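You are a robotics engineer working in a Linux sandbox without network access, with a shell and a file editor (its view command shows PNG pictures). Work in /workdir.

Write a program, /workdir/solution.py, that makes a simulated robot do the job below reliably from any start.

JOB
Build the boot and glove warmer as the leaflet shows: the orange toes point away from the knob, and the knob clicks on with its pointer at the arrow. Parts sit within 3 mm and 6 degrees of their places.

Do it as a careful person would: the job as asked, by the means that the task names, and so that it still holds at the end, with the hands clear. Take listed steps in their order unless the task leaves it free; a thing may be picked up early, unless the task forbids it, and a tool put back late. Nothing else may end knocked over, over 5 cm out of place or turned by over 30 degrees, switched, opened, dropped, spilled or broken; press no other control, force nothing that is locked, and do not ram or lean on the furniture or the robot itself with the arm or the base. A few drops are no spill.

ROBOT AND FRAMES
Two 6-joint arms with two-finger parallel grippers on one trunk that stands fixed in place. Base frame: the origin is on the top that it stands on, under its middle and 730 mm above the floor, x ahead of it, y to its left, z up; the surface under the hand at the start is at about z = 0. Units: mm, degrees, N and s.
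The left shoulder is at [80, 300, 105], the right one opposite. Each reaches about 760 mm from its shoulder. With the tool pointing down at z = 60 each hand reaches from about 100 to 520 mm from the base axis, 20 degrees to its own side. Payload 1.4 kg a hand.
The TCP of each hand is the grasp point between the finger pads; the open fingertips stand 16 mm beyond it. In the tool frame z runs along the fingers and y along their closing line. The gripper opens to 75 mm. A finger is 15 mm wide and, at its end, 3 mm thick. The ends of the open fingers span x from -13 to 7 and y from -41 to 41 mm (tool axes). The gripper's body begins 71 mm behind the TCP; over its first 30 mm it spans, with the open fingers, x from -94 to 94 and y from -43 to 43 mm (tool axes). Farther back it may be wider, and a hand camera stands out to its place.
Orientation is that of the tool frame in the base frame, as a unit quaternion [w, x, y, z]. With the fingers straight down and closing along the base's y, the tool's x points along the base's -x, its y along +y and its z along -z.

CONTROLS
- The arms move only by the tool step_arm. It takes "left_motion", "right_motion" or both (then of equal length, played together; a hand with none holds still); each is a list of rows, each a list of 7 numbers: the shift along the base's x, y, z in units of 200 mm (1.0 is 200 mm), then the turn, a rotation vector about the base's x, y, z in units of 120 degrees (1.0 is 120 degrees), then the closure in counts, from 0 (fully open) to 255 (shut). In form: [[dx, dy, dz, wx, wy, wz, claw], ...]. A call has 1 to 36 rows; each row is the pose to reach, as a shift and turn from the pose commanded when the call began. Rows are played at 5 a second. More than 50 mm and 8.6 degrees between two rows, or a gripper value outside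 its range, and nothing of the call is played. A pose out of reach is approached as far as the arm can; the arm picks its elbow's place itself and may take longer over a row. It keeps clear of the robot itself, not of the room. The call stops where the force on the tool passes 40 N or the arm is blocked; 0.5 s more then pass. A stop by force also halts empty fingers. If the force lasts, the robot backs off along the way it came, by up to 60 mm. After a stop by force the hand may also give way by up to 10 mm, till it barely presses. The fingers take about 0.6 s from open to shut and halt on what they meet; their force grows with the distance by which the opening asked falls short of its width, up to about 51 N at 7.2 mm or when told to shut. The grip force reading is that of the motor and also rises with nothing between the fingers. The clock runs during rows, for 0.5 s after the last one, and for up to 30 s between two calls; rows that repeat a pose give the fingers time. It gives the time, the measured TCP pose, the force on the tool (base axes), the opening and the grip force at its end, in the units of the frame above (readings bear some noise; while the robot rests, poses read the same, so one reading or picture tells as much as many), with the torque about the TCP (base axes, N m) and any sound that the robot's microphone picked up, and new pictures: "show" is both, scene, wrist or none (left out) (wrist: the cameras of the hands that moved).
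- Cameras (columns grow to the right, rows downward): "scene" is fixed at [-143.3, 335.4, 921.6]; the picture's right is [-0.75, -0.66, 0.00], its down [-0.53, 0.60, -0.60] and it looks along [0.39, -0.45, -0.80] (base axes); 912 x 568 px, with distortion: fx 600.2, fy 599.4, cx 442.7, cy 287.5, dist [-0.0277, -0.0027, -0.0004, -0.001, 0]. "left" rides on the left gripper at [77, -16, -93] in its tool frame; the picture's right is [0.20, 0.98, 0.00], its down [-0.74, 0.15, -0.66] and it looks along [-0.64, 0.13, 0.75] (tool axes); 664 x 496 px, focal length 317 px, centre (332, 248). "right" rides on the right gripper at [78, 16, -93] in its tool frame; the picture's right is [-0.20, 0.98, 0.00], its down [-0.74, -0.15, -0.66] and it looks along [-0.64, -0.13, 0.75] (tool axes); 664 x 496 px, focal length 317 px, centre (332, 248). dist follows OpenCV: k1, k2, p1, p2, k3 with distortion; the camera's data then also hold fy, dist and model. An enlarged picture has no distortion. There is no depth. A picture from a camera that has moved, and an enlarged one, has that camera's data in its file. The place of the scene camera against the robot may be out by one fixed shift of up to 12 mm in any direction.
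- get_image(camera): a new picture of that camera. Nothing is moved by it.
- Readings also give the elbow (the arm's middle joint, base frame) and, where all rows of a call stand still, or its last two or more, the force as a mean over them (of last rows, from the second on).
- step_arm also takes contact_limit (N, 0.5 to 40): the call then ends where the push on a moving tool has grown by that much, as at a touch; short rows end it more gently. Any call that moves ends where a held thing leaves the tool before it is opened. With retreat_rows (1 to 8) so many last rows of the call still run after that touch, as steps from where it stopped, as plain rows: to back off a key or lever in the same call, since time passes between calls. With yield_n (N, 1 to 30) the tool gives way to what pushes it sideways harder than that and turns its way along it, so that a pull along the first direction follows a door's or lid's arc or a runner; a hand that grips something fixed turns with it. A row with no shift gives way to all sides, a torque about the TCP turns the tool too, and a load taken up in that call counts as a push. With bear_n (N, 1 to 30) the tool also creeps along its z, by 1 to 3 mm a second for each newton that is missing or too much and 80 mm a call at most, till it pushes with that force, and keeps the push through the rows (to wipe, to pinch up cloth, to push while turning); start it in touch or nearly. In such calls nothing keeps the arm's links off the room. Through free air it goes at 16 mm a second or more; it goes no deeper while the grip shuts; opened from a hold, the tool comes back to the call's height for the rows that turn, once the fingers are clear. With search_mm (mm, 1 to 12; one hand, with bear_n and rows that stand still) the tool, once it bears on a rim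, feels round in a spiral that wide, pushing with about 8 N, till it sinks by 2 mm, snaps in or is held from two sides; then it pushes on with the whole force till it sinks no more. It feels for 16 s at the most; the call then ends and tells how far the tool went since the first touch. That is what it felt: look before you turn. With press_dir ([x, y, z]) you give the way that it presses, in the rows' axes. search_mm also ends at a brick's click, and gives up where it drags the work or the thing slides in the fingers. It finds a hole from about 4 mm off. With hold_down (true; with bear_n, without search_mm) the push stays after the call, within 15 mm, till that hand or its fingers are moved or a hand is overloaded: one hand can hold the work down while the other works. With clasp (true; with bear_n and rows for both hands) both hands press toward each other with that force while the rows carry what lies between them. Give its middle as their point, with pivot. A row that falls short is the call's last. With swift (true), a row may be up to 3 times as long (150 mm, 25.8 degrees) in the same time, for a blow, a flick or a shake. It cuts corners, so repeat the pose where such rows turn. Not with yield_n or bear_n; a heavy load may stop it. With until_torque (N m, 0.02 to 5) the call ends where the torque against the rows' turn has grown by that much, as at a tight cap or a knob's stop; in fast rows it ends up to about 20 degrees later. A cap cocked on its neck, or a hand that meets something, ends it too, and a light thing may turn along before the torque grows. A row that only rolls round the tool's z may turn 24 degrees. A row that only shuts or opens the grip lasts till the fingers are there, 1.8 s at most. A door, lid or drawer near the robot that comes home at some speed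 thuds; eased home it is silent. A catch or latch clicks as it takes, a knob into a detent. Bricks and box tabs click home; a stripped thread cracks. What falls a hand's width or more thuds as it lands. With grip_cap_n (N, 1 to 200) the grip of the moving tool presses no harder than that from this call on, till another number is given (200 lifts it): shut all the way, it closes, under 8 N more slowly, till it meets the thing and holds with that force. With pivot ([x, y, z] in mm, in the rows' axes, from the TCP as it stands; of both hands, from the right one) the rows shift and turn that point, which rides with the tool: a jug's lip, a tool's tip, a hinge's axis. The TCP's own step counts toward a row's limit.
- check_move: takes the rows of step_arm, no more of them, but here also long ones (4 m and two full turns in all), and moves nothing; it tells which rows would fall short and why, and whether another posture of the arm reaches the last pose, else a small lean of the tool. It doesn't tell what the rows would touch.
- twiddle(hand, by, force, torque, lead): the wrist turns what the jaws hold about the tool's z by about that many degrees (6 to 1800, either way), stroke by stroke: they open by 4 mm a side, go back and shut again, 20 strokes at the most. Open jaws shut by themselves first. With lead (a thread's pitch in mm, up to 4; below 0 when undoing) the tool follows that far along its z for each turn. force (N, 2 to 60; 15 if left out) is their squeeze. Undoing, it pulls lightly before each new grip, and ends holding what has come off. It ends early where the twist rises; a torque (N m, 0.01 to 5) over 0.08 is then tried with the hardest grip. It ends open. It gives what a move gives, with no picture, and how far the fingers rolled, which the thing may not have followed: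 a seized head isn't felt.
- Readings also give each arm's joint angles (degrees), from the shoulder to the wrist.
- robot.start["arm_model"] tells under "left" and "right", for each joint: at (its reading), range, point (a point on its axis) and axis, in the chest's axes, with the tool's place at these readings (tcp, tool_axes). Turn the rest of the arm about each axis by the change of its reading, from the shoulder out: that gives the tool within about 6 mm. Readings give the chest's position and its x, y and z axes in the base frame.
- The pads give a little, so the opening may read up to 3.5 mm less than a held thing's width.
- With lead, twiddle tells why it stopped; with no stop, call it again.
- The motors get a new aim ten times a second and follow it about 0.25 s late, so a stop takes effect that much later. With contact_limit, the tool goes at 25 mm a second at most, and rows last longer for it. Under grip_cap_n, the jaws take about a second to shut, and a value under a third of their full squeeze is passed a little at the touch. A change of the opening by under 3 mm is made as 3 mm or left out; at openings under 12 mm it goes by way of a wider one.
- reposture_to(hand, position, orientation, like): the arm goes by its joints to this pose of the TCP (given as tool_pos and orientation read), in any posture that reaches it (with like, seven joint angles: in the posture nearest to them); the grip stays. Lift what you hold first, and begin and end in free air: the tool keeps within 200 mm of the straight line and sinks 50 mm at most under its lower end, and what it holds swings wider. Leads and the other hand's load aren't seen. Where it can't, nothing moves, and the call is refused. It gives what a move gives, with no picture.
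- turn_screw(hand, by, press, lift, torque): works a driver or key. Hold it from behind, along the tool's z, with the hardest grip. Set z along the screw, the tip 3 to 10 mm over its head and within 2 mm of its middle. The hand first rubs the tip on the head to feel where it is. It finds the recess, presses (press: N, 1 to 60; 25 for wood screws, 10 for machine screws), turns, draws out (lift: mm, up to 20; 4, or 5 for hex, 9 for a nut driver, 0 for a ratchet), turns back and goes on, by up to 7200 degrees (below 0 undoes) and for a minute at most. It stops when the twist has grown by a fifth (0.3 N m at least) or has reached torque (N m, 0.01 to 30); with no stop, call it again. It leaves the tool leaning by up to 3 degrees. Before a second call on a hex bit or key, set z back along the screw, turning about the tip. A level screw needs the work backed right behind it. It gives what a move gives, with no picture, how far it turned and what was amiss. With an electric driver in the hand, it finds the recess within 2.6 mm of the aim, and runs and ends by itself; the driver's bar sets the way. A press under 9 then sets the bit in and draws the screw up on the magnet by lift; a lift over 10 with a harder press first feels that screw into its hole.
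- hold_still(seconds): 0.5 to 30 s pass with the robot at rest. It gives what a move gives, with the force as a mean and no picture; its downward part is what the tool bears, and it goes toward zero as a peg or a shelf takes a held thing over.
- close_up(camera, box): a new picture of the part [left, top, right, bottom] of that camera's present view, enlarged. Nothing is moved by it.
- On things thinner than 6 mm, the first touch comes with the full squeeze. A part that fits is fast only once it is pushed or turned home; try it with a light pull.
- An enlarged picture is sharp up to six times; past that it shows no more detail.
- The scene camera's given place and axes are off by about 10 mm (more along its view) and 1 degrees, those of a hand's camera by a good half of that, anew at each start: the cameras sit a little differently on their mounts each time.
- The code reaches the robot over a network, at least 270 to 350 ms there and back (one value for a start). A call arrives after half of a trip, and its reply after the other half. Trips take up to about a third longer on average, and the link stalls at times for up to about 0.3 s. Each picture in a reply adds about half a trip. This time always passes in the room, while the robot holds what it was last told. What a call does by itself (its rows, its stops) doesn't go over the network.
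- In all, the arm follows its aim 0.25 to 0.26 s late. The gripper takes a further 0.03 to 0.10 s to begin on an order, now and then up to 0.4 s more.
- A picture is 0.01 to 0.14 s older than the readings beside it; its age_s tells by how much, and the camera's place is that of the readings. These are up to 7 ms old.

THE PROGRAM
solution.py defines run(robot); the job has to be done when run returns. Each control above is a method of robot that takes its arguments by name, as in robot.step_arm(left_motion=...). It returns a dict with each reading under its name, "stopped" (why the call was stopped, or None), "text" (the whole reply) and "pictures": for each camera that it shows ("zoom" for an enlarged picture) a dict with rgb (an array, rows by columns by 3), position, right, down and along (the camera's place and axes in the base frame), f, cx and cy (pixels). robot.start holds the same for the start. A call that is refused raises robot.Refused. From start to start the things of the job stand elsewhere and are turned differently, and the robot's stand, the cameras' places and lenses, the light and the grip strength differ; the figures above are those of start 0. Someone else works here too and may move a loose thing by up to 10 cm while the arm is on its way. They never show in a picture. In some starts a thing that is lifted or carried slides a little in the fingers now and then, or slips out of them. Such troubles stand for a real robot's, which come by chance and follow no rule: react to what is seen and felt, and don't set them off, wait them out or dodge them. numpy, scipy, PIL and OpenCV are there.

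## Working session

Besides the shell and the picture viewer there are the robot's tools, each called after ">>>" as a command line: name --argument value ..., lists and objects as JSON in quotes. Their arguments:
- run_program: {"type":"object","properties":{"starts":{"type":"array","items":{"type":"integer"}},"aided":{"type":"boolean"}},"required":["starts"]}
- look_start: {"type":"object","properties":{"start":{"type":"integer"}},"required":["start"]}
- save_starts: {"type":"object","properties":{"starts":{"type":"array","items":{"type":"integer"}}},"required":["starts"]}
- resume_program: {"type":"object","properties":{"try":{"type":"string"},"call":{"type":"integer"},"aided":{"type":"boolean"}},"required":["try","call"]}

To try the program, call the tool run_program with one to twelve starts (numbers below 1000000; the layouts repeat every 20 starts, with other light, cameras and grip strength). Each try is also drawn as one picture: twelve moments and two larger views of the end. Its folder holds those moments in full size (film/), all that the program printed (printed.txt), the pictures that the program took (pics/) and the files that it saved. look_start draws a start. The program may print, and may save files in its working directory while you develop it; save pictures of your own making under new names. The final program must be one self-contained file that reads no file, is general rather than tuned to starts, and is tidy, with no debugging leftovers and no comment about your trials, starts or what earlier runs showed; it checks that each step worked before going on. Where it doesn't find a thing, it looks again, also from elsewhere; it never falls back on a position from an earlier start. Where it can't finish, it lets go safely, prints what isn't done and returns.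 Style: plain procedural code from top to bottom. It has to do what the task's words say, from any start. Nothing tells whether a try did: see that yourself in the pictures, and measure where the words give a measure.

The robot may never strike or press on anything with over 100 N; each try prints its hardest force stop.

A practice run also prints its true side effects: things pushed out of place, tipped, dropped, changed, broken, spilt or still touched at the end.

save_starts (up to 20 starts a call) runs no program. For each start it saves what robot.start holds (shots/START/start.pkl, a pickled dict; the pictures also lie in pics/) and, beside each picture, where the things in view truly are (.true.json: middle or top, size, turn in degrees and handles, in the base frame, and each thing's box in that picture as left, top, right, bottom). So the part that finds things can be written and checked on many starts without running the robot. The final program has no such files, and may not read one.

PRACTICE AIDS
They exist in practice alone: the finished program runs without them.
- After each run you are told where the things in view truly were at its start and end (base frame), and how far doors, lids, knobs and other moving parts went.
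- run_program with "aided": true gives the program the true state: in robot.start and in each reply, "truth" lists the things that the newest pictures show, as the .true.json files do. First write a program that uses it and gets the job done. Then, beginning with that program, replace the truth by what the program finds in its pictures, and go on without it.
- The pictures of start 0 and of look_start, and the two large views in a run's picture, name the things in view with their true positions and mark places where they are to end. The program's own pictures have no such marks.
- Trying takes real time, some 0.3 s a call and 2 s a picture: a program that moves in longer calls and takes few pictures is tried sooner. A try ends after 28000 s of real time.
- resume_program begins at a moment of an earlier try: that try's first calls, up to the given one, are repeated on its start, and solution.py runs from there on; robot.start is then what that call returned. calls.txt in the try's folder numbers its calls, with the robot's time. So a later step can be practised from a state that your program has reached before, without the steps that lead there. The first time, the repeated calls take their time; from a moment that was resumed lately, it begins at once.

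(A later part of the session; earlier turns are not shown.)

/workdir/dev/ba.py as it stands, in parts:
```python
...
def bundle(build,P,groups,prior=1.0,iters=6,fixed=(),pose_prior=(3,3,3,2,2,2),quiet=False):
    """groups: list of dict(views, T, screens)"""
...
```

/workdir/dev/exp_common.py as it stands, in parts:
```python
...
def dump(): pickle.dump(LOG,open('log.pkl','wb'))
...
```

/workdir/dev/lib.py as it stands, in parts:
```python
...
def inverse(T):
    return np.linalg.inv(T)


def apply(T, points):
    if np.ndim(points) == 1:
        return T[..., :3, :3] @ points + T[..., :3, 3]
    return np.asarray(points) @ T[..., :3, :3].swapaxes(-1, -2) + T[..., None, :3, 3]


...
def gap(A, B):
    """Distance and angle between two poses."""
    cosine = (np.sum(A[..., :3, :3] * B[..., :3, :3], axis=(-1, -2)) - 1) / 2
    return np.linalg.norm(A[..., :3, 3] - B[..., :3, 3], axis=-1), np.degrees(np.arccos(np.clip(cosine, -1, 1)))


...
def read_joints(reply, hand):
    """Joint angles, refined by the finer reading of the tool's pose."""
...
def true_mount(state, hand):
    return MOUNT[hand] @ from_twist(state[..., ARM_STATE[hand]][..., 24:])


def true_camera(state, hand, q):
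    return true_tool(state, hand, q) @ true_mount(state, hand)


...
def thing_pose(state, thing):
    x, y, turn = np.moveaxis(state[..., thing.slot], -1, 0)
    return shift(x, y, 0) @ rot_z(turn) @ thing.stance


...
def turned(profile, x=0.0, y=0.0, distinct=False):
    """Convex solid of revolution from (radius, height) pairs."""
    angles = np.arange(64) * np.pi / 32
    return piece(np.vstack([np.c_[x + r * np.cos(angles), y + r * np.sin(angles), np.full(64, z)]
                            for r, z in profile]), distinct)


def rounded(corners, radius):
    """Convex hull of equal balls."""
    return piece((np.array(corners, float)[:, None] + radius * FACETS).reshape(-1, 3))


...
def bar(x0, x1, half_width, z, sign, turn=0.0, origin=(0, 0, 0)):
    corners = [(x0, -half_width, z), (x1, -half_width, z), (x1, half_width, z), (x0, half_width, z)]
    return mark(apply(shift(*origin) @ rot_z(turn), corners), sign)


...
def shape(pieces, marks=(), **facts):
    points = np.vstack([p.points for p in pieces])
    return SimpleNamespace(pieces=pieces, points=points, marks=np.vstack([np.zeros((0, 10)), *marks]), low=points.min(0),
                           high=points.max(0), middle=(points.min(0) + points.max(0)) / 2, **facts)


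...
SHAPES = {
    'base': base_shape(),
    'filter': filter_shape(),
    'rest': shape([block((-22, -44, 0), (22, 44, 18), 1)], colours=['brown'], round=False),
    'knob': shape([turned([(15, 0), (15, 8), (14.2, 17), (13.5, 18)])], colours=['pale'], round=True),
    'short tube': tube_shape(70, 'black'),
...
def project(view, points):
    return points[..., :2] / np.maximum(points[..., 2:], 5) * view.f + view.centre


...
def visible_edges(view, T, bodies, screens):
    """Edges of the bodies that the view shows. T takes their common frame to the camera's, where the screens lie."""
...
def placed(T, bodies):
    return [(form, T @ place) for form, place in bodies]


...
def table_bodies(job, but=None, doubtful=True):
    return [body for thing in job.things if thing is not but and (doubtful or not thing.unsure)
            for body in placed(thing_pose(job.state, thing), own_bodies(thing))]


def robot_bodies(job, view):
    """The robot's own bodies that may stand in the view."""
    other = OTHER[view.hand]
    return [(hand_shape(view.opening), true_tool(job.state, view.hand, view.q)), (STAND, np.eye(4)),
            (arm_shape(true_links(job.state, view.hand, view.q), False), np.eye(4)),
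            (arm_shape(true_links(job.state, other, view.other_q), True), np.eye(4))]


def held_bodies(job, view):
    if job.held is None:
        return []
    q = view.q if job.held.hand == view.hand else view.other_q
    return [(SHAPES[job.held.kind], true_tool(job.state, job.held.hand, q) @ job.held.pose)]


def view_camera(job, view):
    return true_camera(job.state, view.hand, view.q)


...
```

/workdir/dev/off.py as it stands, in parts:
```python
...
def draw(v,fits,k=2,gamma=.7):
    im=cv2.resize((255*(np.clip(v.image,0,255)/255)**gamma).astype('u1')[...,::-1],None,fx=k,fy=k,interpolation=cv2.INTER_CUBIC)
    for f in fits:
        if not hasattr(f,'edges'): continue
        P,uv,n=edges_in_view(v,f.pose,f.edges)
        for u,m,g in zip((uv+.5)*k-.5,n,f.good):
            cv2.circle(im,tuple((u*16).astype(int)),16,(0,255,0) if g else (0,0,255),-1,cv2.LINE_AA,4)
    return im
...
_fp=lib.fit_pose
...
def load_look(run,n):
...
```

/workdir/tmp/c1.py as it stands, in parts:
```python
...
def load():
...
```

View /workdir/tmp/b.png

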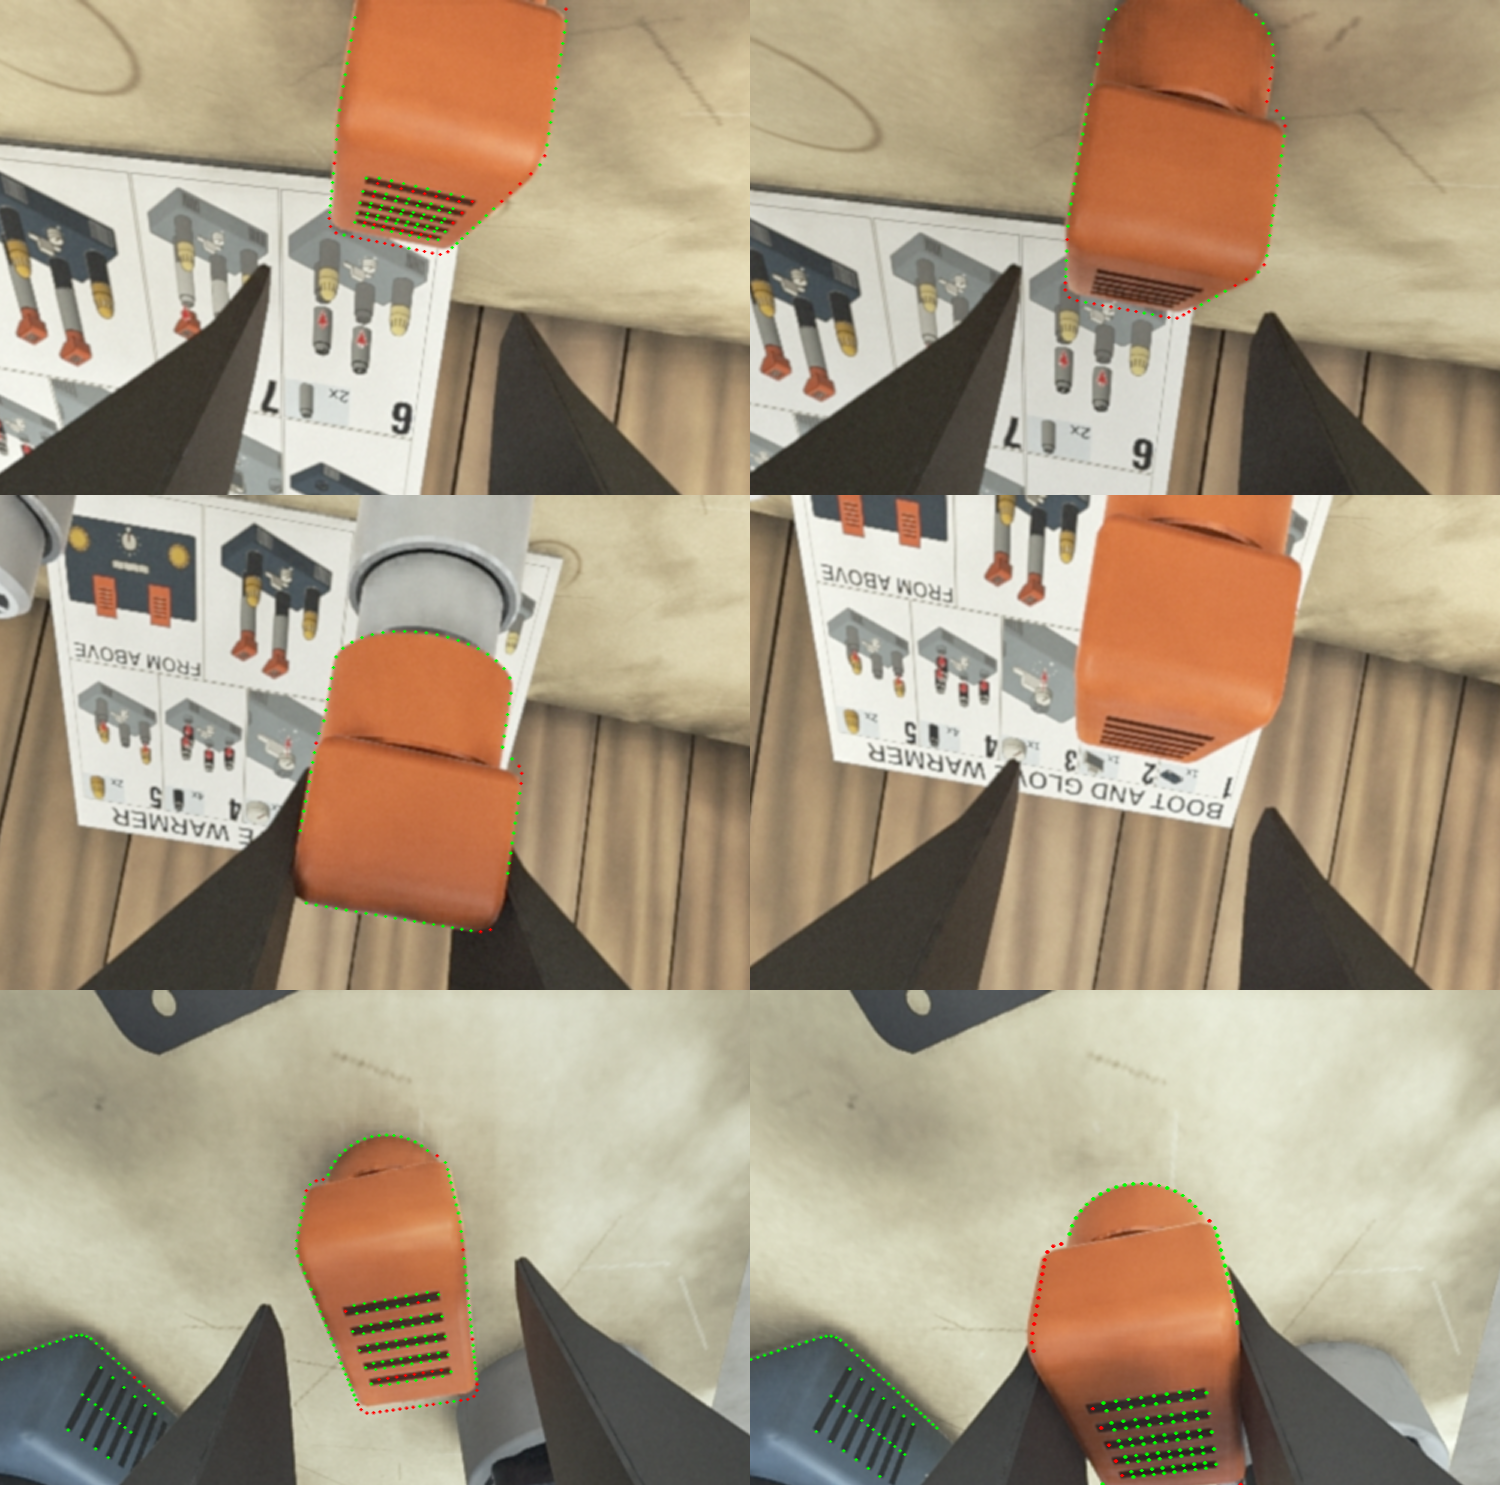

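```bash
cd /workdir && cat > tmp/b1.py <<'EOF'
import sys;sys.path.insert(0,'dev')
from off import *
import glob
# collect near views of each kind, with their poses in the camera frame
out={k:[] for k in ('boot nozzle','glove nozzle','filter','knob','long tube','short tube')}
for d in sorted(glob.glob('runs/011*')):
    for f in sorted(glob.glob(d+'/look*.pkl'))[12:]:
        n=int(f[-7:-4]);D=pickle.load(open(f,'rb'));job=SimpleNamespace(**D['job']);h=D['hand']
        q=read_joints(D['reply'],h);C=true_camera(job.state,h,q)
        items=[(t.kind,inverse(C)@thing_pose(job.state,t),'table') for t in job.things if t.kind in out and not t.unsure]
        if job.held and job.held.hand==h: items.append((job.held.kind,inverse(true_mount(job.state,h))@job.held.pose,'held'))
        for k,T,w in items:
            c=apply(T,SHAPES[k].middle)
            if c[2]>40 and np.linalg.norm(c)<240 and abs(c[0]/c[2])<.85 and -.7<c[1]/c[2]<.2: out[k].append((d[5:],n,T,w))
pickle.dump(out,open('tmp/near.pkl','wb'));print({k:len(v) for k,v in out.items()})
B=out['boot nozzle'];e=np.array([inverse(b[2])[:3,3]-(15,0,30) for b in B]);e/=np.linalg.norm(e,axis=1)[:,None]
ims=[]
for i in list(np.argsort(-abs(e[:,1]))[:5])+list(np.argsort(-e[:,0])[:3]):
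    r,n,T,w=B[i];job,v=load_look(r,n);c=project(v,apply(T,(15,0,28)));s=55*v.f/apply(T,(15,0,28))[2]
    M=np.array([[360/2/s,0,180-c[0]*180/s],[0,180/s,180-c[1]*180/s]]);ims.append(cv2.warpAffine(v.rgb[...,::-1],M,(360,360),flags=cv2.INTER_CUBIC));print(r,n,e[i],w)
cv2.imwrite('tmp/b.png',np.vstack([np.hstack(ims[:4]),np.hstack(ims[4:])]))
EOF
OMP_NUM_THREADS=1 python3 tmp/b1.py
```

```text
{'boot nozzle': 203, 'glove nozzle': 120, 'filter': 56, 'knob': 52, 'long tube': 114, 'short tube': 224}
011_start50 73 [-0.3 -0.9  0.4] table
011_start46 24 [0.3 0.8 0.5] table
011_start50 71 [-0.3 -0.8  0.5] table
011_start46 21 [0.3 0.8 0.5] table
011_start50 70 [-0.3 -0.8  0.6] table
011_start44 50 [ 0.9 -0.1  0.4] table
011_start44 49 [ 0.8 -0.1  0.6] table
011_start44 51 [ 0.8 -0.1  0.6] table
```

View /workdir/tmp/b.png

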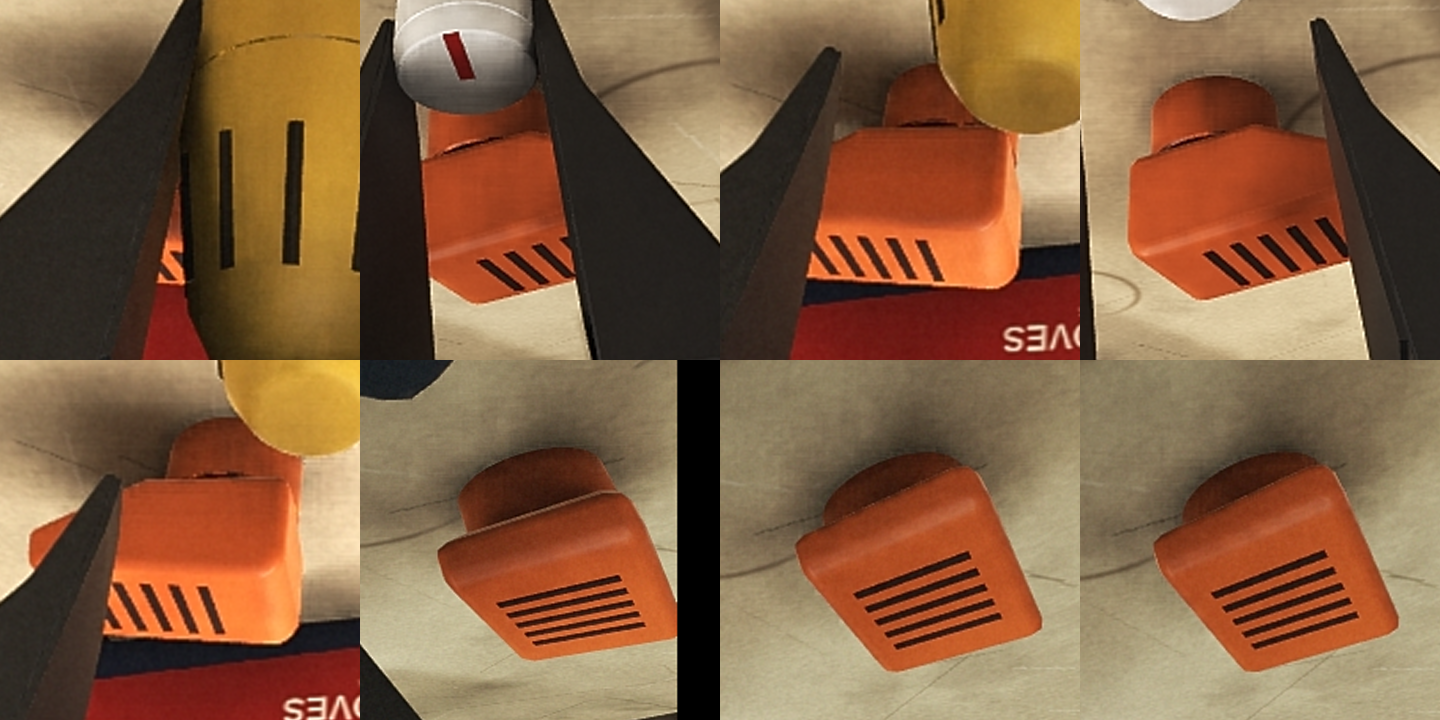

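```bash
cd /workdir && cat > tmp/b2.py <<'EOF'
import sys;sys.path.insert(0,'dev')
from ba import *
N=pickle.load(open('tmp/near.pkl','rb'))
def groups(kind,step=1):
    G=[]
    for r,n,T,w in N[kind][::step]:
        job,v=load_look(r,n);back=inverse(view_camera(job,v));v.rgb=v.pic=None
        held=job.held
        tb=[b for b in table_bodies(job) if gap(back@b[1],T)[0]>.1]
        sc=placed(back,robot_bodies(job,v)+tb+([] if w=='held' else held_bodies(job,v)))
        f=lib._fp(v,T,np.diag(np.square([2,2,1.5,1,1,2] if w=='table' else [2,1,2,1,3,1])),lambda T:visible_edges(v,T,[(SHAPES[kind],np.eye(4))],sc)) if hasattr(lib,'_fp') else None
        v.slopes={}
        if f.share>.6 and f.count>40: G.append(dict(views=[v],T=f.pose,T0=T if w=='table' else f.pose,screens=sc,w=w,id=(r,n)))
    return G
import off;lib._fp=off._fp
def boot(p):
    r=p.r;o=[(p.xh,p.zb),(p.xb,p.zb),(p.xt,p.zc),(p.xt,p.zd),(p.xe,p.zt),(p.xf,p.zt),(p.xh,p.zg)]
    body=rounded([(x,y,z) for x,z in o for y in(-p.w,p.w)],r)
    vents=[bar(p.v0+k*p.vp-p.vw,p.v0+k*p.vp+p.vw,p.vl,p.vz,1) for k in range(5)]
    return shape([turned([(p.rn-p.ch,0),(p.rn,p.ch),(p.rn,20)]),body],vents)
if __name__=='__main__':
    G=groups('boot nozzle');print(len(G))
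    P=dict(r=2.5,xh=-18.5,zb=22.5,xb=20,xt=49.5,zc=40,zd=48,xe=43,zt=53.5,xf=-13,zg=49,w=18.5,v0=2,vp=8,vw=1.5,vl=12.9,vz=56.2,rn=21,ch=.6)
    for k in range(2): P=bundle(boot,P,G,prior=2,iters=5,fixed=('rn','ch'),pose_prior=(3,3,2,1.5,1.5,3))
    F=[g['fits'][0] for g in G if g['fits']];print('share',np.percentile([f.good.mean() for f in F],[5,25,50,75]))
    ims=[]
    for f in F[::len(F)//12][:12]:
        v=f.view;c=project(v,apply(f.pose,(15,0,28)))*3;s=3*55*v.f/apply(f.pose,(15,0,28))[2]
        ims.append(cv2.warpAffine(draw(v,[f],3),np.array([[180/s,0,180-c[0]*180/s],[0,180/s,180-c[1]*180/s]]),(360,360),flags=cv2.INTER_AREA))
    cv2.imwrite('tmp/b.png',np.vstack([np.hstack(ims[i:i+4]) for i in (0,4,8)]))
EOF
time OMP_NUM_THREADS=1 python3 tmp/b2.py
```

```text
185
median |res| mm 0.075 n 24387
r=4.35(0.03), xh=-17.69(0.04), zb=23.28(0.04), xb=18.33(0.35), xt=45.98(0.05), zc=43.22(0.08), zd=49.55(0.05), xe=43.20(0.07), zt=51.31(0.03), xf=-15.05(0.06), zg=49.85(0.04), w=16.70(0.02), v0=-0.36(0.03), vp=8.08(0.01), vw=1.64(0.00), vl=13.15(0.01), vz=55.85(0.03)
median |res| mm 0.071 n 24524
r=4.48(0.03), xh=-17.51(0.04), zb=23.41(0.05), xb=17.69(0.33), xt=46.12(0.05), zc=45.37(0.06), zd=49.17(0.04), xe=43.26(0.06), zt=51.17(0.03), xf=-14.90(0.07), zg=49.89(0.04), w=16.59(0.02), v0=-0.46(0.03), vp=8.08(0.01), vw=1.64(0.00), vl=13.15(0.01), vz=55.82(0.03)
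share [0.8 0.8 0.9 1. ]
real	2m54.043s
user	2m50.140s
sys	0m1.239s
```

View /workdir/tmp/b.png

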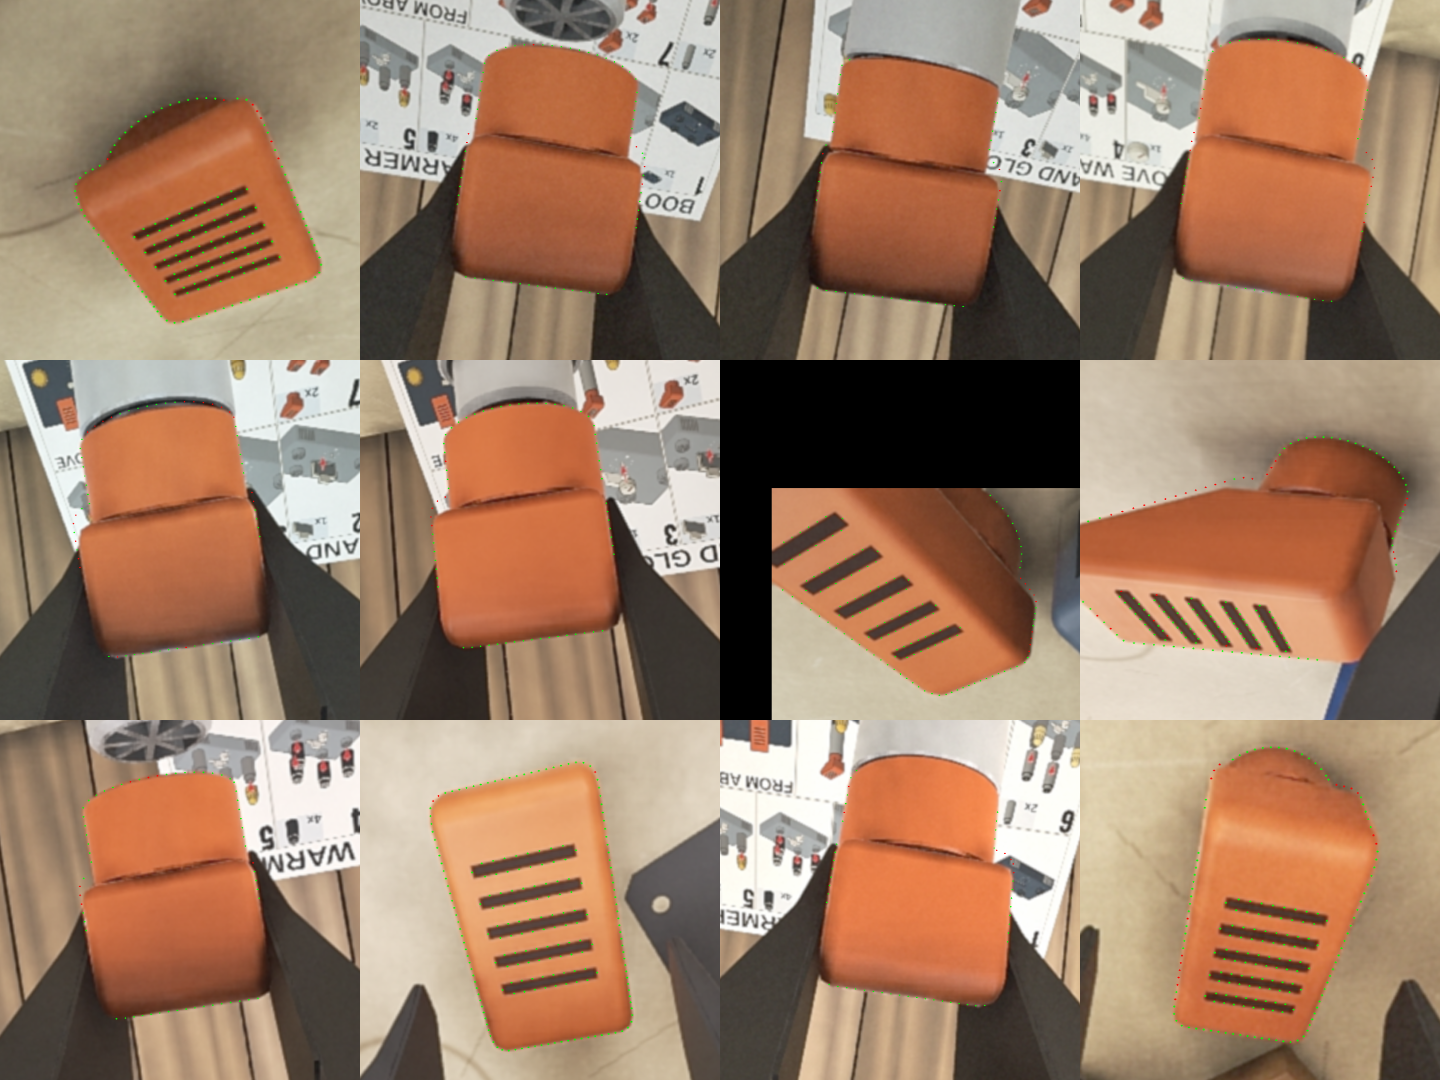

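```bash
cd /workdir && cat build.sh && wc -l src/*.py && ls runs | tail -30
```

```text
#!/bin/bash
# ./build.sh            final program;   ./build.sh dbg [extra.py ...]   with tracing and overrides
cd /workdir
if [ "$1" = dbg ]; then shift; cat src/[a-f]_*.py src/z_debug.py "$@" > solution.py; else cat src/[a-f]_*.py > solution.py; fi
cat src/[a-f]_*.py > dev/lib.py
python3 -m py_compile solution.py
  233 src/a_geom.py
  195 src/b_models.py
  348 src/c_vision.py
  269 src/d_detect.py
  310 src/e_motion.py
  389 src/f_task.py
  167 src/z_debug.py
 1911 total
006_start23
006_start24
006_start27
006_start31
006_start35
006_start38
007_start19
008_start19
008_start37
009_start19
009_start22
009_start26
010_start40
010_start41
010_start42
010_start43
011_start44
011_start45
011_start46
011_start47
011_start48
011_start49
011_start50
011_start51
011_start52
011_start53
012_start10
012_start2
012_start4
012_start7
```

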